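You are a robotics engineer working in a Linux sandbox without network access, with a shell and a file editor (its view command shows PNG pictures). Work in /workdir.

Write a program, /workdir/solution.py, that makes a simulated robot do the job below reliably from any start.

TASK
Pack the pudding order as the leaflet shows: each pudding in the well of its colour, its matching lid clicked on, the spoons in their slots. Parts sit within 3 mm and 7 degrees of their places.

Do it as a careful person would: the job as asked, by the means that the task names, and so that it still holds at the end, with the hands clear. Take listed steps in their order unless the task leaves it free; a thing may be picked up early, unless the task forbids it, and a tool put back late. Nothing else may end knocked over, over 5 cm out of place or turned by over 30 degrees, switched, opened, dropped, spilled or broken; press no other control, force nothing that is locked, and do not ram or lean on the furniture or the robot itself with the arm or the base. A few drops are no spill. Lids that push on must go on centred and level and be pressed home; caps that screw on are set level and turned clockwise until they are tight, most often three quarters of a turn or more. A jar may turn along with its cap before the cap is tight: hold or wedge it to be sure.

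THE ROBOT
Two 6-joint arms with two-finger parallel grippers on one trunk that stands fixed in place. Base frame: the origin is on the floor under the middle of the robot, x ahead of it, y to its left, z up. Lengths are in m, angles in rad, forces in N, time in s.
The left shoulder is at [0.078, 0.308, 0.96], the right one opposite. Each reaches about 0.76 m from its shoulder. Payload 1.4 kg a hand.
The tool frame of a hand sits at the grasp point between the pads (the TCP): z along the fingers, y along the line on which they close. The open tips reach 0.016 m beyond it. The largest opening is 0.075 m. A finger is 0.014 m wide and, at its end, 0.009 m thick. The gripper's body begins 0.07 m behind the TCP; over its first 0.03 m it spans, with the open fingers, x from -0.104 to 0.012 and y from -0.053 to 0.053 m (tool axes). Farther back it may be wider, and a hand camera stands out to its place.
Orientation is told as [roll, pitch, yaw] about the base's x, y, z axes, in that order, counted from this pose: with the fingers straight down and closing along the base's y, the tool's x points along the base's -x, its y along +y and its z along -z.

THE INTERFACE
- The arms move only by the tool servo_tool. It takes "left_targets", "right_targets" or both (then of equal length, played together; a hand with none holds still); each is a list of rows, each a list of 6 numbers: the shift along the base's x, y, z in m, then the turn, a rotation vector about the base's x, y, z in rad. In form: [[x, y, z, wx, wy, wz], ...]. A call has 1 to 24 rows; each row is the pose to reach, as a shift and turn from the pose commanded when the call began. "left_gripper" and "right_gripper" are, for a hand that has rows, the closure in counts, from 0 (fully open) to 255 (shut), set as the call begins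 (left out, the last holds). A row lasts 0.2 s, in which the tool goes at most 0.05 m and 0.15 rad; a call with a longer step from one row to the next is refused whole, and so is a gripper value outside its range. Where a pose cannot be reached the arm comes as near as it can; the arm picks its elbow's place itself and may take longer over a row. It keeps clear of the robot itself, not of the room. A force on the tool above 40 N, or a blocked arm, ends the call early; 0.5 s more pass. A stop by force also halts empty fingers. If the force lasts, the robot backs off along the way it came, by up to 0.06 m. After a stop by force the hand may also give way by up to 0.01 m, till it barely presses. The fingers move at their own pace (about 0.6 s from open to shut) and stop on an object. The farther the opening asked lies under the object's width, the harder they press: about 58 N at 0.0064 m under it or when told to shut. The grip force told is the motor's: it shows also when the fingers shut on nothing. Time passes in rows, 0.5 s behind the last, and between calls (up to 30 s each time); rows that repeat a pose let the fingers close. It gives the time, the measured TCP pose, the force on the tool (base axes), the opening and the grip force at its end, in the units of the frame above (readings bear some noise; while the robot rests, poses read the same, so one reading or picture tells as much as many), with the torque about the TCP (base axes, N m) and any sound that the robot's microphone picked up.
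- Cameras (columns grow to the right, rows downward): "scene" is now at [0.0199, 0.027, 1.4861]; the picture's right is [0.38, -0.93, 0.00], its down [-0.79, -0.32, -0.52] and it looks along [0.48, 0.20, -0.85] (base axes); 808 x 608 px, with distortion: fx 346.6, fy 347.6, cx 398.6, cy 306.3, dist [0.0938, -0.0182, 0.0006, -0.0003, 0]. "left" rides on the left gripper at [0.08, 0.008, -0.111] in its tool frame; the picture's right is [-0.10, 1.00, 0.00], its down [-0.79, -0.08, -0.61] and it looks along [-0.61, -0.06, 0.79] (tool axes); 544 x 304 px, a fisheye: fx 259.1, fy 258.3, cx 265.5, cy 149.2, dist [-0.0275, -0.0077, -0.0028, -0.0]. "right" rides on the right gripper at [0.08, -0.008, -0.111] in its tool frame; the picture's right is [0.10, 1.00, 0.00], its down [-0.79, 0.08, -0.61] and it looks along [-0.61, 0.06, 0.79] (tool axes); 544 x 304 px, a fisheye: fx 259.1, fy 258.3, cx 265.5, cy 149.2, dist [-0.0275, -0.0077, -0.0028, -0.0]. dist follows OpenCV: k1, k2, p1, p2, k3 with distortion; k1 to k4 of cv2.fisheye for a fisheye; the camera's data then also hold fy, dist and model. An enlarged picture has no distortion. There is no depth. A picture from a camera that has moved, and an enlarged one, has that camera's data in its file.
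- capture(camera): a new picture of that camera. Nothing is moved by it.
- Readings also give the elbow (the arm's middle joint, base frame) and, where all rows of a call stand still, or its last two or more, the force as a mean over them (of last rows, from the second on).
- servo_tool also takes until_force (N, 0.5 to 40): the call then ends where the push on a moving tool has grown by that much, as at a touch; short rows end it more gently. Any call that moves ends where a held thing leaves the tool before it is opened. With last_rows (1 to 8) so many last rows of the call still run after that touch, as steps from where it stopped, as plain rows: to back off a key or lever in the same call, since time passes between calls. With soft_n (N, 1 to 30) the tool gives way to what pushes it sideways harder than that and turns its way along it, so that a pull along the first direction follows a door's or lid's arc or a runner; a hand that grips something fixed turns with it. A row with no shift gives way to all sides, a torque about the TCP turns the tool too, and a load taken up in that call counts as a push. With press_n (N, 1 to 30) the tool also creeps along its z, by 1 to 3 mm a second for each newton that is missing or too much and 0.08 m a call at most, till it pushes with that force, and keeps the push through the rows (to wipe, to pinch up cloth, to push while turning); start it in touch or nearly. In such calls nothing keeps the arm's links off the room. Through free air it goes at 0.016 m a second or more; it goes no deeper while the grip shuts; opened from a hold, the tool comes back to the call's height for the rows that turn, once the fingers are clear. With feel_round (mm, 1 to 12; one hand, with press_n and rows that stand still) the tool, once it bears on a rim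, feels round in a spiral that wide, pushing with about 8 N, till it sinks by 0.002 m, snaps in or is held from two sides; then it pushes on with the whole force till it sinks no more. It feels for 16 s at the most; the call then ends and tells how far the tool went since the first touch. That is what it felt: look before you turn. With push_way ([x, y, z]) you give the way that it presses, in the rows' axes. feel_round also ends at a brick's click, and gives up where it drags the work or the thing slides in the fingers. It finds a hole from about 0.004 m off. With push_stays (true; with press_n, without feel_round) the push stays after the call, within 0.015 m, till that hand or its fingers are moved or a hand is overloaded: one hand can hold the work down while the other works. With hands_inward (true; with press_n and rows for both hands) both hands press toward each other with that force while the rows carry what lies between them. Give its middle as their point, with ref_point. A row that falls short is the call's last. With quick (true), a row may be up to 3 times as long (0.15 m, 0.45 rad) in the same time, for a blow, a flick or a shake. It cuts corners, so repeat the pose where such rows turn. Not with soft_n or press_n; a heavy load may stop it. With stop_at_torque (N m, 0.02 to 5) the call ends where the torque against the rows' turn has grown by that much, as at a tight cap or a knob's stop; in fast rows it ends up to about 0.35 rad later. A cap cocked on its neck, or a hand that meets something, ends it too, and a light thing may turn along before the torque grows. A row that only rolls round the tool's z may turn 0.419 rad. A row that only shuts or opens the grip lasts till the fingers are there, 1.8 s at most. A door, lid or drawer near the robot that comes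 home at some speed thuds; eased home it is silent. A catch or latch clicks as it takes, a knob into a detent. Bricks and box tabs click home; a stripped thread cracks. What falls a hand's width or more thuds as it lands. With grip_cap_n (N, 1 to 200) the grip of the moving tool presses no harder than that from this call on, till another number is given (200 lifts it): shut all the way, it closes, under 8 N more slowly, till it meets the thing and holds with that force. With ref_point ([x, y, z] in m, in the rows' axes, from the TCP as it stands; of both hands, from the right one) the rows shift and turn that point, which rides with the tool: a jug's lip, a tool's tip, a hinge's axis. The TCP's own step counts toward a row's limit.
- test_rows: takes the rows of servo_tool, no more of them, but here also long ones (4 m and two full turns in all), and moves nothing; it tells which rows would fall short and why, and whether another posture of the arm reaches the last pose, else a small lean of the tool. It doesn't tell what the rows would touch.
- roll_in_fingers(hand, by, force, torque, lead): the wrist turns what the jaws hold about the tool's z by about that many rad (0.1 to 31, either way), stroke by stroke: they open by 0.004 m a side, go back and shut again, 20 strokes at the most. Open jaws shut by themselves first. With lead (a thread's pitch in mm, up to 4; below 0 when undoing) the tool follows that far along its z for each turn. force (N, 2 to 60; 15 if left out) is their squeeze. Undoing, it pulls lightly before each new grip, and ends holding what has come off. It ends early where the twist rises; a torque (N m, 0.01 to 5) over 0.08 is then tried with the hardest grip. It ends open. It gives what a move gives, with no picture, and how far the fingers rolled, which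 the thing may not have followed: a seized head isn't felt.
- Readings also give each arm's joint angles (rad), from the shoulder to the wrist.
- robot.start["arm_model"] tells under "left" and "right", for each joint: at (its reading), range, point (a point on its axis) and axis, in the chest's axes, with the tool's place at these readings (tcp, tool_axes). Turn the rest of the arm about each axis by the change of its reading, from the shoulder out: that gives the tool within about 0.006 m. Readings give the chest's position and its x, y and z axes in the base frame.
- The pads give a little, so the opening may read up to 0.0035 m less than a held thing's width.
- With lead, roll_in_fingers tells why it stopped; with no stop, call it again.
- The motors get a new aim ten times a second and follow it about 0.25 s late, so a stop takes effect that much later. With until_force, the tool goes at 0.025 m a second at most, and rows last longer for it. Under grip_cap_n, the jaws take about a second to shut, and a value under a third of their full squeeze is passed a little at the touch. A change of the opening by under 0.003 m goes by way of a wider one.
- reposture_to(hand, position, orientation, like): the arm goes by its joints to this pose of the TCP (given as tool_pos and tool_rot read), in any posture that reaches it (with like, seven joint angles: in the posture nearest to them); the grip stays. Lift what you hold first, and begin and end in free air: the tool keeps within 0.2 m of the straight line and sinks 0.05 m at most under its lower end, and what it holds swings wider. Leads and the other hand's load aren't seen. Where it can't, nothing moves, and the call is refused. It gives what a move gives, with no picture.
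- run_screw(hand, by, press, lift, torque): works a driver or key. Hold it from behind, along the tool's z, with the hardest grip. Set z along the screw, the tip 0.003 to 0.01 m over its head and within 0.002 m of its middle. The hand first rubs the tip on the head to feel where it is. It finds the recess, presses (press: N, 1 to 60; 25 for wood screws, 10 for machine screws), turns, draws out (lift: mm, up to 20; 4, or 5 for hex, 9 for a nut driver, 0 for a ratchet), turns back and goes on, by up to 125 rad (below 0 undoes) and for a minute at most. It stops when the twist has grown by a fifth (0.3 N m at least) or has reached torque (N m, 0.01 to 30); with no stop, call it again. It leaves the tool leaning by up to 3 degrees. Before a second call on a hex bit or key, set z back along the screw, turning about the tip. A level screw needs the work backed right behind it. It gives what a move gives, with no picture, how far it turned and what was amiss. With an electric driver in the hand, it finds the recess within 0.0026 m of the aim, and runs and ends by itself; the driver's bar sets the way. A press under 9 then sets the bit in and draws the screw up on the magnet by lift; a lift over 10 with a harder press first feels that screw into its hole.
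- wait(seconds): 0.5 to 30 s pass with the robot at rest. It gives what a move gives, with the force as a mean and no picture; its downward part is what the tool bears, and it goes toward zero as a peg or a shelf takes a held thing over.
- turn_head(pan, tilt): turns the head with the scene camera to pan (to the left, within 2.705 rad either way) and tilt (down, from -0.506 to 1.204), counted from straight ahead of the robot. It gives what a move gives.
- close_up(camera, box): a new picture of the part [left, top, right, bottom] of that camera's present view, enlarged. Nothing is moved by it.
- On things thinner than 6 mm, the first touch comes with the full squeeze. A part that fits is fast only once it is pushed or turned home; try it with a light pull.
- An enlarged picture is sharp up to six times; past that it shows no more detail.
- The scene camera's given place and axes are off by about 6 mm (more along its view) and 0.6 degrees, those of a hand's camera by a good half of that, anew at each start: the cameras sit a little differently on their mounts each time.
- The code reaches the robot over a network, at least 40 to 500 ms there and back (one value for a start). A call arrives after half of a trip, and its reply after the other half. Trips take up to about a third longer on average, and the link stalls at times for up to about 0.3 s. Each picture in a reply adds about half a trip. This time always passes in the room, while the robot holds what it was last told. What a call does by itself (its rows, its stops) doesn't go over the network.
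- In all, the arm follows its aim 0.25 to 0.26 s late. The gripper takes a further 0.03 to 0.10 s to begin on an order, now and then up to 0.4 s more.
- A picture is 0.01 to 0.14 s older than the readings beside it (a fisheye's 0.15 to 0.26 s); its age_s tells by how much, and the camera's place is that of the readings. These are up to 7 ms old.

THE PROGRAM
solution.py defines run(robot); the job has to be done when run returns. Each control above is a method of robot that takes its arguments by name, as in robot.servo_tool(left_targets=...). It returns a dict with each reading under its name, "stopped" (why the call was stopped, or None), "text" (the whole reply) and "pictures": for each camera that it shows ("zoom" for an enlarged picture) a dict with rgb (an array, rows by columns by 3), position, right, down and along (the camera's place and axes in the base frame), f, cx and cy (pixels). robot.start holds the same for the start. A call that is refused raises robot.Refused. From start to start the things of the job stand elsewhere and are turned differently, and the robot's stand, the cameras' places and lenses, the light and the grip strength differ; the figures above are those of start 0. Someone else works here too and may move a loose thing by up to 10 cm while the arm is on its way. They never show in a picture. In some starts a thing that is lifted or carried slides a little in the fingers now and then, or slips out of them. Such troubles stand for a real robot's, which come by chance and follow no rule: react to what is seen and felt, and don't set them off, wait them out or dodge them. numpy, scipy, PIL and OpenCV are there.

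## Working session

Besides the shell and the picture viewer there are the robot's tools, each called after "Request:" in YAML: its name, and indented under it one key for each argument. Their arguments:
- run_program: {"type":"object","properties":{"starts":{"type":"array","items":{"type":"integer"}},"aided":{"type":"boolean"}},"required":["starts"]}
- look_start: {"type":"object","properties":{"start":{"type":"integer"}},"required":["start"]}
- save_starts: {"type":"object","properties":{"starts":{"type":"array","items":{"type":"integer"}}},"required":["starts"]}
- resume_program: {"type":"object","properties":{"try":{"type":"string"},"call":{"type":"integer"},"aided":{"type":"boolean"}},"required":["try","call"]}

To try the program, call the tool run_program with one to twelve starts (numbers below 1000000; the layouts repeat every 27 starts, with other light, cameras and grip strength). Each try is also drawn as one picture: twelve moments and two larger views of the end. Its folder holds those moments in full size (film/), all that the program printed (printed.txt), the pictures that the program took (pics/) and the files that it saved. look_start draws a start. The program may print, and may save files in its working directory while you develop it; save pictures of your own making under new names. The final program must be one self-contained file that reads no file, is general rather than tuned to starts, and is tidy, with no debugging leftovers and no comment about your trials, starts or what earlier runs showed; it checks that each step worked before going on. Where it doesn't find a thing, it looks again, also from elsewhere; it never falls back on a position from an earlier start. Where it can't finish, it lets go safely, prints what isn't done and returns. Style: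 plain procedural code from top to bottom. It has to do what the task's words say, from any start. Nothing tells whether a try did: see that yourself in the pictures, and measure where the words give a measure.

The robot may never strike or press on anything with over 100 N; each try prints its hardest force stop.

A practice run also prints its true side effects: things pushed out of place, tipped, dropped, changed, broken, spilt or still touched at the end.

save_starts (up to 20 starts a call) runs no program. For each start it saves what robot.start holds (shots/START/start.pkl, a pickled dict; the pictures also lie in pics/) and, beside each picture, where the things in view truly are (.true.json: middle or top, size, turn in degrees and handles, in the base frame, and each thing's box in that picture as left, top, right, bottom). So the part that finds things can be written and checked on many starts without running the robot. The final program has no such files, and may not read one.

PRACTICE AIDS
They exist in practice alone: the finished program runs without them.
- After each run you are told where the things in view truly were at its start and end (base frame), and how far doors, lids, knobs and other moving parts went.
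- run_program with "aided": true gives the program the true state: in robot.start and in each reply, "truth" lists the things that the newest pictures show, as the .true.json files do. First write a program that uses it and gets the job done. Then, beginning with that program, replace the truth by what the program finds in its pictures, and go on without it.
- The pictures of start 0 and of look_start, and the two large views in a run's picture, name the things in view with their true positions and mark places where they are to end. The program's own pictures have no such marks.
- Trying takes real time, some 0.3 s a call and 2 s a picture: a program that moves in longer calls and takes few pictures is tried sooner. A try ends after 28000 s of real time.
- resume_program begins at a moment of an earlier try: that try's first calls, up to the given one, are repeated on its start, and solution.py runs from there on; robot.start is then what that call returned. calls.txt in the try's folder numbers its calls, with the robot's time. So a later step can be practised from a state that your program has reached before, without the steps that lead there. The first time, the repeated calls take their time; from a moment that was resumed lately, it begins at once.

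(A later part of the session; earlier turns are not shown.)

View /workdir/tmp/a.png

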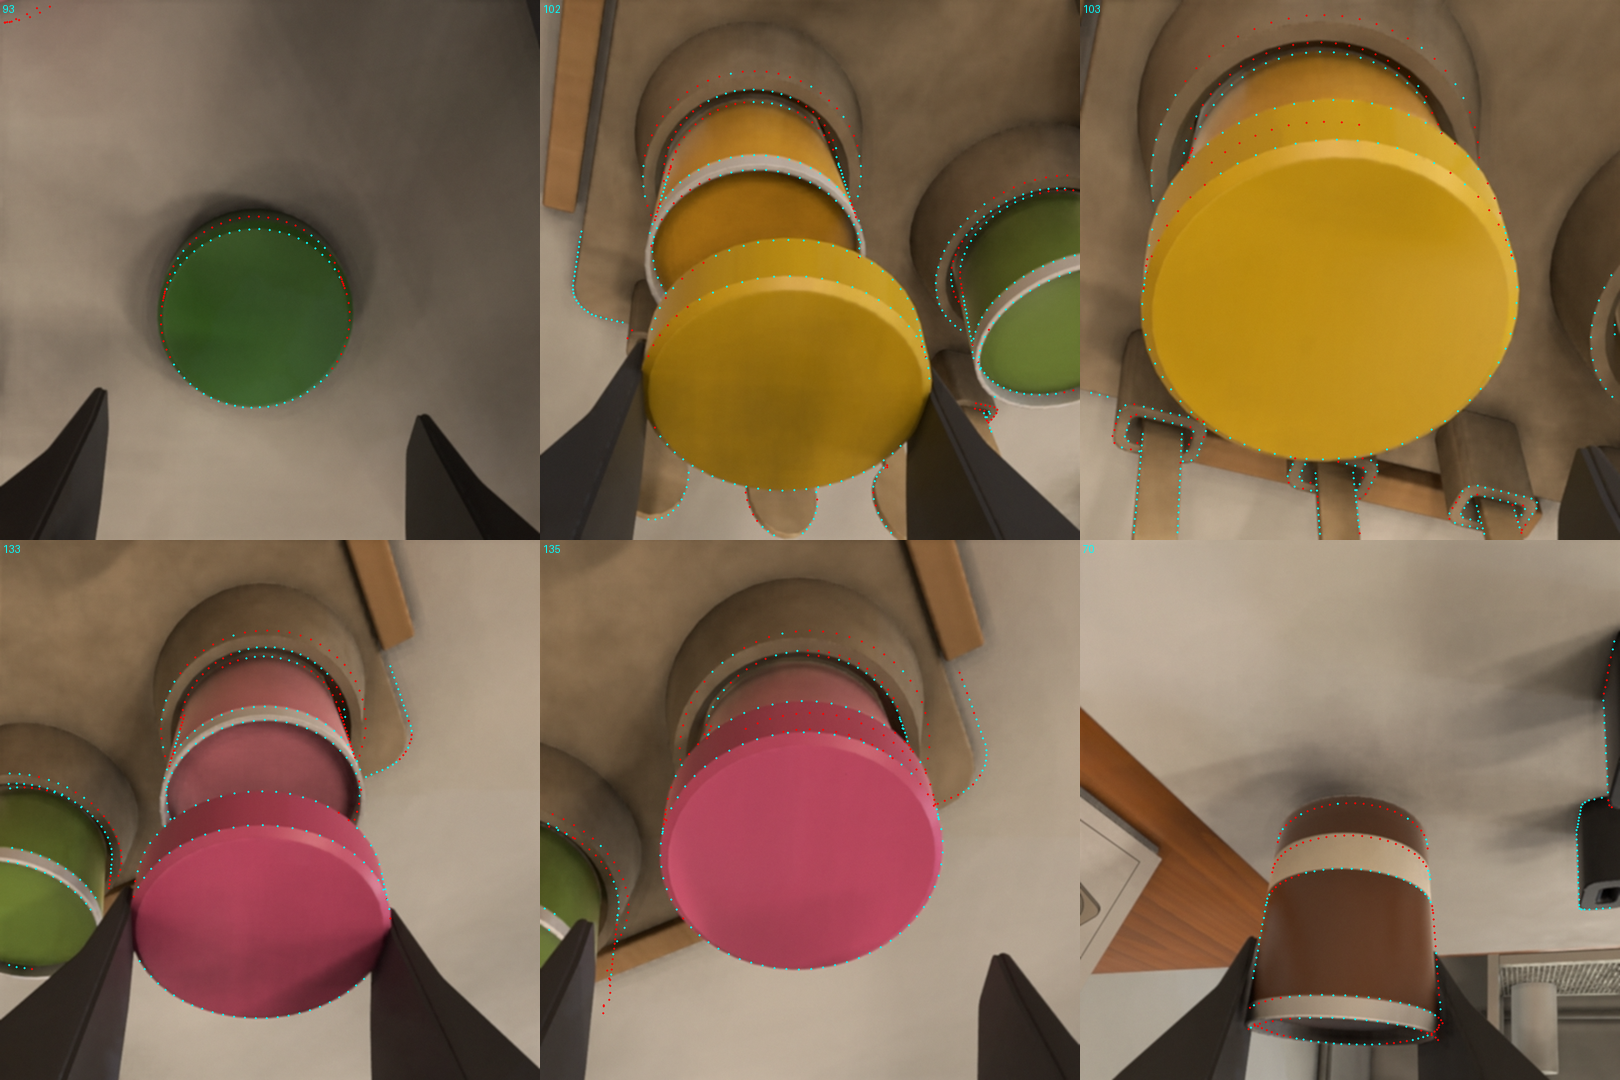

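```bash
cd /workdir && ls && wc -l src/*.py && cat src/10_head.py src/20_shapes.py
```

```text
__pycache__
build.sh
bundle.py
colstat.py
dbg.py
dev.py
exp.py
fit_carrier.py
fit_parts.py
fit_parts2.py
geofit.py
kin.py
lg.sh
meas.py
mk.sh
mont.py
old
pics
reach.py
runs
seg.sh
shots
show.py
solution.py
src
start0
tmp
xlib.py
  151 src/10_head.py
  133 src/20_shapes.py
  232 src/30_see.py
  112 src/35_arm.py
  203 src/40_find.py
  201 src/50_plan.py
  103 src/60_move.py
  193 src/70_job.py
 1328 total
"""Pack the pudding order in the leaflet's order: spoons, back puddings, front puddings, lids.

Every part is located by fitting a model of its edges to close-up pictures. The same fits tell how far
each hand truly is from its readings, so all goals are worked out as true poses (4x4 matrices in the
base frame) and turned into readings only when an arm moves. Things are named by pairs such as
("cup", "mango"), and world["poses"] holds the pose of each thing whose place is known.
"""
import functools
import itertools

import cv2
import numpy as np
from scipy.spatial.transform import Rotation

# The kit, in metres. A part's frame has its origin in the middle of its foot and z up. Places are given
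# in the carrier's frame, whose x points from the wells to the spoon slots.
BOARD_Z = 0.748
BOARD_X, BOARD_Y = (-0.155, 0.265), (-0.38, 0.38)
LEAFLET_X = 0.30
FLOOR = 0.004
WELLS = {"matcha": (0.0255, 0.046), "mango": (0.0255, -0.046), "cocoa": (-0.0625, -0.046), "berry": (-0.0625, 0.046)}
SLOTS = [(0.0873, y) for y in (0.06, 0.02, -0.02, -0.06)]
STANDS = [(0.13, y) for y in (0.24, 0.18, -0.18, -0.24)]
HEIGHT = {"cup": 0.060, "lid": 0.014, "spoon": 0.095, "well": 0.028, "slot": 0.032, "stand": 0.028, "plate": 0.009}
LID_SEAT = 0.053
PARTS = ("spoon", "cup", "lid")
CARRIER = ("plate", "well", "slot")
PLATE = ("plate", "carrier")

# Solid shapes as stacks of rounded blocks: half length, half width, corner radius, bore, bottom, top.
BLOCKS = {"cup": [(0, 0, 0.023, 0, 0, 0.02), (0, 0, 0.025, 0, 0.02, 0.045), (0, 0, 0.027, 0, 0.045, 0.06)],
          "lid": [(0, 0, 0.03, 0, 0, 0.014)],
          "spoon": [(0, 0.003, 0.0015, 0, 0, 0.066), (0, 0.0095, 0.0015, 0, 0.066, 0.095)],
          "well": [(0, 0, 0.031, 0.0228, 0, 0.028)],
          "slot": [(0.0035, 0.0068, 0.003, 0, 0, 0.032)],
          "stand": [(0.0045, 0.0078, 0.003, 0, 0, 0.028)],
          "plate": [(0.115, 0.103, 0, 0, 0, 0.009)],
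          "deck": [(0.16, 0.43, 0, 0, 0, 0.895)],
          "hand": [(0.012, 0.053, 0, 0, -0.25, -0.06)]}

# Colours as the logarithm of red, green and blue over those of the board.
COLOURS = {("cup", "matcha"): (-0.52, -0.30, -0.97), ("cup", "mango"): (0.06, -0.16, -1.22),
           ("cup", "berry"): (-0.08, -0.49, -0.33), ("cup", "cocoa"): (-0.55, -0.91, -1.16),
           ("lid", "matcha"): (-0.84, -0.35, -1.01), ("lid", "mango"): (0.09, -0.10, -1.09),
           ("lid", "berry"): (0.10, -0.61, -0.26), ("lid", "cocoa"): (-0.70, -0.98, -1.08),
           ("well", "matcha"): (-1.03, -0.69, -1.15), ("well", "mango"): (-0.22, -0.40, -1.25),
           ("well", "berry"): (-0.37, -1.00, -0.72), ("well", "cocoa"): (-1.01, -1.24, -1.34),
           PLATE: (-0.19, -0.28, -0.44)}

# The arm: link lengths, the wrist's place in the tool frame, and the joints' ranges.
ARMS = ("left", "right")
ARM_BASE = {"left": np.array([0.06, 0.3, 0.96]), "right": np.array([0.06, -0.3, 0.96])}
SHOULDER_OUT, UPPER_ARM, FOREARM, WRIST_LINK = 0.02, 0.264, 0.2522, 0.074
WRIST_IN_TOOL = np.array([-0.044, 0.0, -0.166])
JOINT_LOW = np.array([-2.5, -1.536, 0.035, -1.536, -1.536, -2.059])
JOINT_HIGH = np.array([2.5, 2.059, 3.054, 1.536, 1.536, 2.059])
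FULL_OPENING, EMPTY_OPENING = 0.075, 0.0009
POINTING_DOWN = np.diag([-1.0, 1.0, -1.0])
UP = np.array([0.0, 0.0, 1.0])


# ---------------------------------------------------------------- poses

def turn(vector):
    return Rotation.from_rotvec(vector).as_matrix()


def turn_vector(matrix):
    return Rotation.from_matrix(matrix).as_rotvec()


def length(vectors):
    return np.linalg.norm(vectors, axis=-1)


def unit(vectors):
    return vectors / (length(vectors)[..., None] + 1e-12)


def wrapped(angle):
    return (angle + np.pi) % (2 * np.pi) - np.pi


def pose_of(position=(0, 0, 0), axes=np.eye(3)):
    pose = np.eye(4)
    pose[:3, :3], pose[:3, 3] = axes, position
    return pose


def squared_up(pose):
    return pose_of(pose[:3, 3], turn(turn_vector(pose[:3, :3])))


def spin(angle):
    return pose_of(axes=turn(UP * angle))


def inverse(pose):
    return pose_of(-pose[:3, 3] @ pose[:3, :3], pose[:3, :3].T)


def placed(pose, points):
    return np.asarray(points) @ pose[:3, :3].T + pose[:3, 3]


def seen_from(pose, points):
    return (points - pose[:3, 3]) @ pose[:3, :3]


def shifted(poses, shift):
    poses = poses.copy()
    poses[..., :3, 3] += shift
    return poses


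def nudged(poses, twists):
    """The poses after a shift and a turn about their own origins, both in base axes."""
    poses = shifted(poses, twists[..., :3])
    poses[..., :3, :3] = turn(twists[..., 3:]) @ poses[..., :3, :3]
    return poses


def twist_between(start, end):
    return np.r_[end[:3, 3] - start[:3, 3], turn_vector(end[:3, :3] @ start[:3, :3].T)]


def heading(pose):
    return np.arctan2(-pose[0, 1], pose[1, 1])


def lean(pose):
    return np.arccos(np.clip(pose[2, 2], -1, 1))


def tool_axes(yaw, tilt):
    """Fingers down, then tilted forward about the line on which they close, then turned about the vertical."""
    return turn(UP * yaw) @ turn([0, -tilt, 0]) @ POINTING_DOWN


def named(poses, *kinds):
    return [name for name in poses if name[0] in kinds]


def middle(poses, name):
    return placed(poses[name], UP * HEIGHT.get(name[0], 0) / 2)


def on_carrier(poses, place, height=0.0):
    return poses[PLATE] @ pose_of([*place, height])


# ---------------------------------------------------------------- shapes
# An edge sample is a row of five vectors: its point, its direction, a normal that must face the camera and
# one that must not for it to show, and its cue: how the colour on its left differs from that on its right.

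TOP, BOTTOM, OUTSIDE, INSIDE, CHAMFER, ANY = (0, 1), (0, -1), (1, 0), (-1, 0), (0.6, 0.8), (0, 0)
BRIGHTER = np.ones(3)
BIRCH = np.array([0.7, 0.3, -0.65])


def outline(radius, half_x=0.0, half_y=0.0, count=64):
    angles = (np.arange(count) + 0.5) * 2 * np.pi / count
    circle = np.c_[np.cos(angles), np.sin(angles)]
    return np.sign(circle) * (half_x, half_y) + radius * circle


def line_edges(starts, ends, facing, averted, cue):
    counts = np.maximum(1, np.round(length(ends - starts) / 0.002)).astype(int)
    shares = np.concatenate([(np.arange(count) + 0.5) / count for count in counts])[:, None]
    rows = np.stack(np.broadcast_arrays(starts, ends - starts, facing, averted, unit(cue)), 1).repeat(counts, 0)
    rows[:, 0] += shares * rows[:, 1]
    rows[:, 1] = unit(rows[:, 1])
    return rows


def rim_edges(points, height, facing, averted, cue):
    """A level, counter-clockwise rim. Its normals are given by their outward and upward parts."""
    starts = np.c_[points, np.full(len(points), height)]
    ends = np.roll(starts, -1, 0)
    out = unit(np.cross(ends - starts, UP))
    return line_edges(starts, ends, facing[0] * out + facing[1] * UP, averted[0] * out + averted[1] * UP, cue)


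def side_edges(lower, low, upper, high, cue):
    """The silhouettes of a wall between two rims."""
    starts, ends = np.c_[lower, np.full(len(lower), low)], np.c_[upper, np.full(len(upper), high)]
    after = unit(np.cross(np.roll(starts, -1, 0) - starts, ends - starts))
    before = np.roll(after, 1, 0)
    return np.vstack([line_edges(starts, ends, before, after, cue), line_edges(starts, ends, after, before, -cue)])


def slab_edges(points, low, high, cue):
    return np.vstack([rim_edges(points, high, TOP, OUTSIDE, cue), rim_edges(points, high, OUTSIDE, TOP, -cue),
                      rim_edges(points, low, OUTSIDE, BOTTOM, cue), rim_edges(points, low, BOTTOM, OUTSIDE, -cue),
                      side_edges(points, low, points, high, cue)])


def cup_edges(tint):
    def wall(height):
        return outline(0.0225 + 0.07 * height)

    return np.vstack([rim_edges(outline(0.0257), 0.0549, INSIDE, ANY, tint),
                      rim_edges(outline(0.0259), 0.060, TOP, INSIDE, tint),
                      rim_edges(outline(0.0267), 0.055, OUTSIDE, ANY, -tint),
                      rim_edges(wall(0.0215), 0.0215, OUTSIDE, ANY, tint),
                      rim_edges(wall(0.0116), 0.0116, OUTSIDE, ANY, -tint),
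                      rim_edges(wall(0.0015), 0.0015, OUTSIDE, BOTTOM, tint),
                      side_edges(wall(0.022), 0.022, wall(0.052), 0.052, tint)])


def lid_edges(tint):
    skirt = outline(0.03)
    return np.vstack([rim_edges(outline(0.0283), 0.014, TOP, CHAMFER, tint),
                      rim_edges(skirt, 0.0125, CHAMFER, OUTSIDE, tint),
                      rim_edges(skirt, 0.0125, OUTSIDE, ANY, BRIGHTER),
                      rim_edges(skirt, 0, OUTSIDE, BOTTOM, tint),
                      side_edges(skirt, 0.001, skirt, 0.012, tint)])


def spoon_edges():
    bowl = np.linspace(-1.19, np.pi + 1.19, 33)
    shape = np.vstack([np.c_[np.linspace(-0.004, 0.004, 9), np.zeros(9)],
                       np.c_[0.011 * np.cos(bowl), 0.079 + 0.016 * np.sin(bowl)]])
    edges = slab_edges(shape, -0.0014, 0.0014, BIRCH)
    edges[:, :4] = np.roll(edges[:, :4], 1, 2)
    return edges


def finger_edges(side):
    """The outline of a fingertip as the hand's camera sees it; the origin is on the pad."""
    corners = np.array([(-0.02, 0, -0.0028), (-0.006, 0, 0.015), (0.006, 0, 0.0152), (0.006, 0.0023, 0.0152),
                        (0.006, 0.0069, -0.0098), (0.006, 0.012, -0.0225)]) * (1, side, 1)
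    return line_edges(corners[:-1], corners[1:], np.array([1.0, 0, -1]), 0 * UP, side * BRIGHTER)


@functools.cache
def edges_of(name):
    kind, label = name
    tint = np.array(COLOURS.get(name, (0, 0, 0)), float)
    tint -= 0.8 * tint.mean()
    if kind == "cup":
        return cup_edges(tint)
    if kind == "lid":
        return lid_edges(tint)
    if kind == "spoon":
        return spoon_edges()
    if kind == "finger":
        return finger_edges(label[1])
    if kind == "stand":
        return slab_edges(outline(0.003, 0.0045, 0.0074, 16), 0, 0.0283, -BRIGHTER)
    if kind == "well":
        return np.vstack([rim_edges(outline(0.030), 0.0284, TOP, ANY, BRIGHTER),
                          rim_edges(outline(0.0245), 0.0254, (-0.65, 0.76), ANY, -BRIGHTER),
                          rim_edges(outline(0.0179, count=32), 0.0045, TOP, ANY, tint)])
    if kind == "slot":
        return np.vstack([rim_edges(outline(0.003, 0.0034, 0.0067, 8), 0.032, TOP, ANY, BRIGHTER),
                          rim_edges(outline(0.001, 0.0031, 0.0062, 4), 0.0322, TOP, ANY, -BRIGHTER)])
    edges = rim_edges(outline(0.012, 0.0903, 0.0777, 24), 0.0045, TOP, ANY, 0 * BRIGHTER)
    return edges[(np.abs(edges[:, 0, :2]) > (0.068, 0.056)).all(1)]


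def distance_to(kind, points):
    """The distance of points, given in a thing's own frame, from that thing; negative inside it."""
    x, y, z = np.moveaxis(points, -1, 0)
    nearest = np.inf
    for half_x, half_y, radius, bore, bottom, top in BLOCKS[kind]:
        along, across = np.abs(x) - half_x, np.abs(y) - half_y
        beside = np.hypot(np.maximum(along, 0), np.maximum(across, 0)) + np.minimum(np.maximum(along, across), 0)
        beside = np.maximum(beside - radius, bore - beside) if bore else beside - radius
        above = np.maximum(z - top, bottom - z)
        gap = np.hypot(np.maximum(beside, 0), np.maximum(above, 0)) + np.minimum(np.maximum(beside, above), 0)
        nearest = np.minimum(nearest, gap)
    return nearest


def blocks_view(name, points):
    """Which of these points, given in a thing's own frame, lie inside it."""
    if name[0] != "finger":
        return distance_to(name[0], points) < 0
    x, y, z = np.moveaxis(points * (1, name[1][1], 1), -1, 0)
    return ((z < 0.019) & (z > -0.07) & (x < 0.008) & (x > np.minimum(z - 0.025, 2 * z))
            & (y > -0.0015) & (y < np.maximum(0.0075 - 0.18 * z, 0.005 - 0.45 * z)))
```

```bash
cd /workdir && cat src/30_see.py src/35_arm.py
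```

```text
# ---------------------------------------------------------------- pictures

def camera_pose(picture):
    return squared_up(pose_of(picture["position"], np.array([picture["right"], picture["down"], picture["along"]]).T))


def close_up(robot, world, camera, points):
    """An enlarged picture that takes in these points, as far as the camera can see them."""
    lens, name = robot.start["pictures"][camera], ("camera", camera)
    size, centre = np.array(lens["rgb"].shape[1::-1]), np.array([lens["cx"], lens["cy"]])
    local = seen_from(world["poses"][name], points)
    flat = np.clip(local[:, :2] / np.maximum(local[:, 2:], 0.01), -1.4, 1.4)

    def raw_pixels(spots):
        radius = length(spots)
        bent = np.arctan(radius) if lens["model"] == "fisheye" else radius
        bent = bent * (1 + lens["dist"][0] * bent ** 2 + lens["dist"][1] * bent ** 4)
        return centre + lens["f"] * unit(spots) * bent[:, None]

    low, high = flat.min(0), flat.max(0)
    aim, half = (low + high) / 2, np.maximum((high - low) / 2, 0.1)
    if camera != "scene":
        # A hand's close-up is a square as wide as its box, so a wider box also sees farther up and down.
        aim[1] = np.clip(aim[1], -0.5, 0.5)
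        half = np.array([max(half[0], aim[1] - low[1], high[1] - aim[1]), 0.08])
    corners = raw_pixels(aim + half * np.array([(-1, -1), (1, -1), (1, 1), (-1, 1)]))
    box = np.r_[np.clip(corners.min(0), 0, size - 24), np.clip(corners.max(0), 24, size)]
    picture = robot.close_up(camera=camera, box=box.round().astype(int).tolist())["pictures"]["zoom"]
    return {"camera": name, "given": camera_pose(picture), "f": picture["f"],
            "centre": np.array([picture["cx"], picture["cy"]]),
            "image": cv2.GaussianBlur(picture["rgb"].astype(np.float32) + 8, (0, 0), 0.8)}


def ball(centre, radius):
    return centre + radius * np.vstack([np.eye(3), -np.eye(3)])


def project(poses, view, points):
    local = seen_from(poses[view["camera"]], points)
    return view["f"] * local[..., :2] / np.maximum(local[..., 2:], 1e-3) + view["centre"]


def in_picture(view, pixels, border=4):
    return ((pixels > border) & (pixels < np.array(view["image"].shape[1::-1]) - 1 - border)).all(-1)


def colours_at(view, pixels):
    pixels = pixels.astype(np.float32)
    return cv2.remap(view["image"], pixels[..., 0], pixels[..., 1], cv2.INTER_LINEAR, borderMode=cv2.BORDER_REPLICATE)


def unobstructed(poses, view, points, owner=None):
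    """Which points no known thing hides from the camera."""
    rays = poses[view["camera"]][:3, 3] - points
    far, rays = length(rays), unit(rays)
    free = np.ones(len(points), bool)
    for name in named(poses, *PARTS, "well", "slot", "stand", "finger"):
        if name == owner and name[0] != "well":
            continue
        offsets = middle(poses, name) - points
        radius = {"finger": 0.075, "slot": 0.021, "stand": 0.02, "well": 0.036}.get(name[0], 0.048)
        closest = np.clip((offsets * rays).sum(1), 0, far)
        near = free & (length(offsets - rays * closest[:, None]) < radius)
        if near.any():
            steps = np.clip(closest[near, None] + np.arange(-radius, radius, 0.0025), 0.004, far[near, None])
            passed = points[near, None] + steps[..., None] * rays[near, None]
            free[near] = ~blocks_view(name, seen_from(poses[name], passed)).any(1)
    return free


def visible_edges(poses, view, name):
    edges = edges_of(name)
    to_camera = seen_from(poses[name], poses[view["camera"]][:3, 3]) - edges[:, 0]
    edges = edges[((edges[:, 2] * to_camera).sum(1) > 0) & ((edges[:, 3] * to_camera).sum(1) <= 0)
                  & (np.abs((edges[:, 1] * unit(to_camera)).sum(1)) < 0.97)]
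    edges = edges[in_picture(view, project(poses, view, placed(poses[name], edges[:, 0])))]
    return edges[unobstructed(poses, view, placed(poses[name], edges[:, 0]), name)]


def edges_in_picture(poses, view, name, edges):
    """The pixels of edge samples, and the unit normals that point to their left."""
    pixels = project(poses, view, placed(poses[name], edges[:, 0]))
    along = unit(project(poses, view, placed(poses[name], edges[:, 0] + 1e-4 * edges[:, 1])) - pixels)
    return pixels, along[:, ::-1] * (1, -1)


def contrast(steps, cues):
    """How well colour steps (samples, ..., 3) answer the samples' cues; any step answers a zero cue."""
    strength = np.einsum("n...c,nc->n...", steps, cues)
    uncued = ~cues.any(1)
    strength[uncued] = length(steps[uncued])
    return strength


# ---------------------------------------------------------------- fitting
# A mover is a group of things that may be off together, by about so much along and about a frame's axes.
# A match ties edge samples of one thing to the pixels where one view shows them.

def mover(names, frame, shift, tilt):
    return {"names": list(names), "frame": squared_up(frame), "moved": np.zeros(6),
            "sigma": np.r_[np.ones(3) * shift, np.ones(3) * tilt]}


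def on_board_mover(poses, names, shift, yaw=1e-4):
    return mover(names, pose_of(middle(poses, names[0])), (shift, shift, 0.0002), (0.002, 0.002, yaw))


def nearest_edges(poses, view, name, edges, reach):
    """Match each sample to the best edge that lies within so many pixels of it."""
    pixels, normals = edges_in_picture(poses, view, name, edges)
    offsets = np.arange(-reach - 1, reach + 1.01, 0.5)
    line = pixels[:, None] + offsets[:, None] * normals[:, None]
    profile = sum(colours_at(view, line + slide * normals[:, None, ::-1] * (1, -1)) for slide in (-1.5, 0, 1.5))
    strength = contrast((profile[:, 2:] - profile[:, :-2]) / profile.mean(1, keepdims=True), edges[:, 4])
    before, here, after, offsets = strength[:, :-2], strength[:, 1:-1], strength[:, 2:], offsets[2:-2]
    merit = np.where((here >= before) & (here > after) & (here > 0.015), np.sqrt(np.abs(here)), 0)
    best = np.arange(len(edges)), (merit * np.exp(-(offsets / reach) ** 2)).argmax(1)
    bend = np.minimum(before[best] - 2 * here[best] + after[best], -1e-6)
    offset = offsets[best[1]] + 0.25 * (before[best] - after[best]) / bend
    found = merit[best] > 0
    return {"view": view, "name": name, "points": edges[found, 0], "normals": normals[found], "offsets": offset[found],
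            "pixels": (pixels + offset[:, None] * normals)[found]}


def swept_edges(poses, view, names, span):
    """Match these things' edges as one pattern, which may lie up to span away across the line of sight."""
    shown = {name: visible_edges(poses, view, name) for name in names}
    stride = 1 + sum(map(len, shown.values())) // 220
    shown = {name: edges[::stride] for name, edges in shown.items() if len(edges)}
    if not shown:
        return []
    points = np.vstack([placed(poses[name], edges[:, 0]) for name, edges in shown.items()])
    cues = np.vstack([edges[:, 4] for edges in shown.values()]).astype(np.float32)

    # Look at the pattern square on, at one pixel a millimetre.
    eye = poses[view["camera"]]
    sight = unit(seen_from(eye, points)).mean(0)
    distance = np.median(length(points - eye[:3, 3]))
    aimed = turn(unit(np.cross(UP, sight)) * np.arccos(unit(sight)[2]))
    frontal = {"camera": "frontal", "f": 1000 * distance, "centre": np.zeros(2)}
    posed = {**poses, "frontal": eye @ pose_of(axes=aimed)}
    spots, normals = map(np.vstack, zip(*(edges_in_picture(posed, frontal, *item) for item in shown.items())))

    def original(pixels):
        rays = np.dstack([pixels, np.full(pixels.shape[:2], frontal["f"])]) @ aimed.T
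        return view["f"] * rays[..., :2] / np.maximum(rays[..., 2:], 1) + view["centre"]

    steps = int(1000 * span)
    spots = np.clip(spots, -400, 400)
    corner = np.floor(1.2 * spots.min(0).clip(max=0) - steps - 0.2 * np.abs(spots).max() - 2)
    size = 1.2 * spots.max(0).clip(min=0) + steps + 0.2 * np.abs(spots).max() + 3 - corner
    grid = np.dstack(np.meshgrid(np.arange(size[0]), np.arange(size[1]))) + corner
    smooth = {"image": cv2.GaussianBlur(view["image"], (0, 0), 0.5 * view["f"] / frontal["f"])}
    image = cv2.GaussianBlur(np.log(colours_at(smooth, original(grid))), (0, 0), 0.8)
    slopes = [np.lib.stride_tricks.sliding_window_view(slope, (2 * steps + 1, 2 * steps + 1), (0, 1))
              for slope in np.gradient(image, axis=(1, 0))]
    shifts = np.arange(-steps, steps + 1)
    likely = 1 - 0.2 * (shifts ** 2 + shifts[:, None] ** 2) / steps ** 2

    # A wide pattern is also tried a little turned, nearer and farther.
    extent = np.sqrt((spots ** 2).sum(1).mean())
    count = min(2, int(extent * span / distance / 3))
    variants = np.arange(-count, count + 1) * 0.2 * span / distance / max(count, 1)
    best = (-np.inf,)
    for roll, scale in itertools.product(2 * variants, 1 + variants):
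        tried = scale * spots @ turn(UP * roll)[:2, :2]
        columns, rows = np.clip(np.round(tried - corner - steps).astype(int), 0, np.array(slopes[0].shape[1::-1]) - 1).T
        across = sum(slope[rows, columns] * normal[:, None, None, None]
                     for slope, normal in zip(slopes, normals.T.astype(np.float32)))
        score = np.tanh(contrast(np.moveaxis(across, 1, -1), cues) / 0.04).mean(0) * likely
        row, column = np.unravel_index(score.argmax(), score.shape)
        best = max(best, (score.max(), (tried + (shifts[column], shifts[row])).tolist()))
    targets = np.split(original(np.array([best[1]]))[0], np.cumsum([len(edges) for edges in shown.values()]))
    return [{"view": view, "name": name, "points": edges[:, 0], "pixels": pixels, "normals": np.tile(way, (len(edges), 1))}
            for (name, edges), pixels in zip(shown.items(), targets) for way in np.eye(2)]


def settle_matches(poses, movers, matches, tolerance, noise):
    """Move the movers, as little as their sigmas suggest, so that the matches agree."""
    sigma = np.concatenate([one["sigma"] for one in movers])
    for _ in range(3):
        normal, pull = np.diag(sigma ** -2.0), -np.concatenate([one["moved"] for one in movers]) / sigma ** 2
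        for match in matches:
            view, normals = match["view"], match["normals"]
            points = placed(poses[match["name"]], match["points"])
            local = seen_from(poses[view["camera"]], points)
            errors = ((project(poses, view, points) - match["pixels"]) * normals).sum(1)
            slopes = view["f"] / local[:, 2:] * np.c_[normals, -(normals * local[:, :2]).sum(1) / local[:, 2]]
            slopes = slopes @ poses[view["camera"]][:3, :3].T
            jacobian = np.zeros((len(points), len(movers), 6))
            for number, one in enumerate(movers):
                sign = (match["name"] in one["names"]) - (view["camera"] in one["names"])
                if sign:
                    axes, origin = one["frame"][:3, :3], one["frame"][:3, 3]
                    jacobian[:, number] = sign * np.c_[slopes @ axes, np.cross(points - origin, slopes) @ axes]
            jacobian = jacobian.reshape(len(points), len(sigma))
            weights = noise ** -2.0 / (1 + (errors / tolerance) ** 2)
            normal += jacobian.T @ (jacobian * weights[:, None])
            pull -= jacobian.T @ (errors * weights)
        for one, step in zip(movers, np.linalg.solve(normal, pull).reshape(-1, 6)):
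            frame = one["frame"] @ pose_of(step[:3], turn(step[3:]))
            for name in one["names"]:
                poses[name] = frame @ inverse(one["frame"]) @ poses[name]
            one["frame"], one["moved"] = frame, one["moved"] + step


def fit(poses, views, names, movers, sweeps=()):
    """Fit these things to the views. Each sweep (view, names, span) first finds some of them roughly.
    Gives the new poses and, for each view and thing, how many edge samples should show and how many do."""
    poses, rough = dict(poses), []
    for view, group, span in sweeps:
        rough = [match for match in rough if match["view"] is not view or match["name"] not in group]
        rough += swept_edges(poses, view, group, span)
        settle_matches(poses, movers, rough, np.inf, 6.0)
    for reaches in ((9, 7, 5), (4, 3, 2.5, 2.5)):
        shown = [(view, name, visible_edges(poses, view, name)) for view in views for name in names]
        shown = [item for item in shown if len(item[2])]
        for reach in reaches:
            settle_matches(poses, movers, [nearest_edges(poses, *item, reach) for item in shown], reach / 4, 2.0)
    support = {(view["camera"][1], name): np.zeros(2) for view in views for name in names}
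    for view, name, edges in shown:
        offsets = nearest_edges(poses, view, name, edges, 3)["offsets"]
        support[view["camera"][1], name] += len(edges), (np.abs(offsets) < 1.3).sum()
    return poses, support


def backing(support, camera, names):
    """The share of these things' edge samples that a camera confirmed; small samples count for less."""
    expected, confirmed = sum((support.get((camera, name), 0) for name in names), np.zeros(2))
    return confirmed / max(expected, 0.5 * expected + 12)


# ---------------------------------------------------------------- the arms and their errors

def arm_posture(arm, tools):
    """For an array of tool poses: the joint angles, the reach that is left over, and each joint's axis and place."""
    tool_x, tool_z = tools[:, :3, 0], tools[:, :3, 2]
    wrist = tools[:, :3, 3] + tools[:, :3, :3] @ WRIST_IN_TOOL
    outward = unit((wrist - ARM_BASE[arm]) * (1, 1, 0))
    sideways = np.cross(UP, outward)

    def raised(angle):
        return np.sin(angle)[:, None] * outward + np.cos(angle)[:, None] * UP

    pitch = np.arctan2((tool_z * outward).sum(1), tool_z[:, 2]) % (2 * np.pi)
    swing = np.arcsin(np.clip((tool_z * sideways).sum(1), -1, 1))
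    unrolled = raised(pitch + np.pi / 2)
    roll = np.arctan2((tool_x * np.cross(tool_z, unrolled)).sum(1), (tool_x * unrolled).sum(1))
    near_end, far_end = ARM_BASE[arm] + SHOULDER_OUT * outward, wrist - WRIST_LINK * raised(pitch)
    span = far_end - near_end
    bend = np.arccos(np.clip((length(span) ** 2 - UPPER_ARM ** 2 - FOREARM ** 2) / (2 * UPPER_ARM * FOREARM), -1, 1))
    shoulder = (np.arctan2((span * outward).sum(1), span[:, 2])
                - np.arctan2(FOREARM * np.sin(bend), UPPER_ARM + FOREARM * np.cos(bend)))
    elbow = bend + 0.24
    return {"joints": np.c_[np.arctan2(outward[:, 1], outward[:, 0]), shoulder, elbow, pitch - shoulder - elbow, swing, roll],
            "spare": UPPER_ARM + FOREARM - length(span),
            "axes": np.stack(np.broadcast_arrays(UP, sideways, sideways, sideways, unrolled, tool_z), 1),
            "places": np.stack(np.broadcast_arrays(ARM_BASE[arm], near_end, near_end + UPPER_ARM * raised(shoulder),
                                                   far_end, wrist, wrist), 1)}


def error_modes(arm, tools):
    """Twists of the tool, each of a likely size, that come from an offset in a joint, the hand or the base."""
    posture = arm_posture(arm, tools)
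    axes = posture["axes"] * np.array([0.008, 0.008, 0.01, 0.015, 0.015, 0.03])[:, None]
    modes = np.zeros((len(tools), 12, 6))
    modes[:, :6] = np.dstack([np.cross(axes, tools[:, None, :3, 3] - posture["places"]), axes])
    modes[:, 6:9, 3:] = 0.035 * tools[:, :3, :3].transpose(0, 2, 1)
    modes[:, 9:, :3] = 0.008 * np.eye(3)
    return modes


def trust_in_last_look(hand, readings):
    apart = (length(readings[:, :3, 3] - hand["seen at"][:3, 3]) / 0.25) ** 2
    return np.exp(-apart - ((readings[:, :3, :3] - hand["seen at"][:3, :3]) ** 2).sum((1, 2)) / 3)


def reading_error(world, arm, readings):
    """The twists that lead from readings to true poses: a model fitted to all looks, plus the last one's rest."""
    hand = world[arm]
    return (np.linalg.solve(hand["normal"], hand["pull"]) @ error_modes(arm, readings)
            + trust_in_last_look(hand, readings)[:, None] * hand["rest"])


def reading_for(world, arm, tools):
    return nudged(tools, -reading_error(world, arm, tools))


def learn_error(world, arm, true_pose):
    hand = world[arm]
    error, modes = twist_between(hand["reading"], true_pose), error_modes(arm, hand["reading"][None])[0]
    weighted = modes / np.repeat([0.003, 0.008], 3) ** 2
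    hand["normal"], hand["pull"] = hand["normal"] + weighted @ modes.T, hand["pull"] + weighted @ error
    hand["rest"], hand["seen at"] = error - np.linalg.solve(hand["normal"], hand["pull"]) @ modes, hand["reading"]


def doubt(world, arm):
    """How far off the hand's estimated pose may be: a shift and a turn."""
    hand = world[arm]
    modes = error_modes(arm, hand["reading"][None])[0]
    spread = np.sqrt(np.diag(modes.T @ np.linalg.solve(hand["normal"], modes))).reshape(2, 3).max(1)
    return np.hypot(spread, np.array([0.005, 0.012]) * (1 - 0.6 * trust_in_last_look(hand, hand["reading"][None])))


def fingers(arm):
    return [("finger", (arm, side)) for side in (1, -1)]


def refresh(world):
    """Put the hands, and all that rides on them, where the readings say they truly are."""
    poses = world["poses"]
    for arm in ARMS:
        hand = world[arm]
        tool = nudged(hand["reading"], reading_error(world, arm, hand["reading"][None])[0])
        poses["hand", arm], poses["camera", arm] = tool, tool @ hand["mount"]
        for name in fingers(arm):
            poses[name] = tool @ pose_of([0, name[1][1] * max(hand["opening"], 0.003) / 2, 0])
        if hand["holds"]:
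            poses[hand["holds"]] = tool @ hand["grip"]


def read_pose(reply, arm):
    axes = Rotation.from_euler("xyz", reply[arm + "_tool_rot"]).as_matrix() @ POINTING_DOWN
    return pose_of(reply[arm + "_tool_pos"], axes)


def take_readings(world, reply):
    for arm in ARMS:
        world[arm].update(reading=read_pose(reply, arm), opening=reply[arm + "_gripper_width"])
    refresh(world)


def new_world(start):
    """All that is known of the room. "holder" tells what a part sits in or on; None stands for the board."""
    world = {"poses": {("deck", "robot"): np.eye(4), ("camera", "scene"): camera_pose(start["pictures"]["scene"])},
             "holder": {}, "done": set(), "snapped": set(), "scene error": np.eye(4)}
    for arm in ARMS:
        mount = inverse(read_pose(start, arm)) @ camera_pose(start["pictures"][arm])
        world[arm] = {"given mount": mount, "mount": mount, "calibrated": False, "normal": np.eye(12),
                      "pull": np.zeros(12), "rest": np.zeros(6), "seen at": np.eye(4), "holds": None, "grip": None}
    take_readings(world, start)
    return world
```

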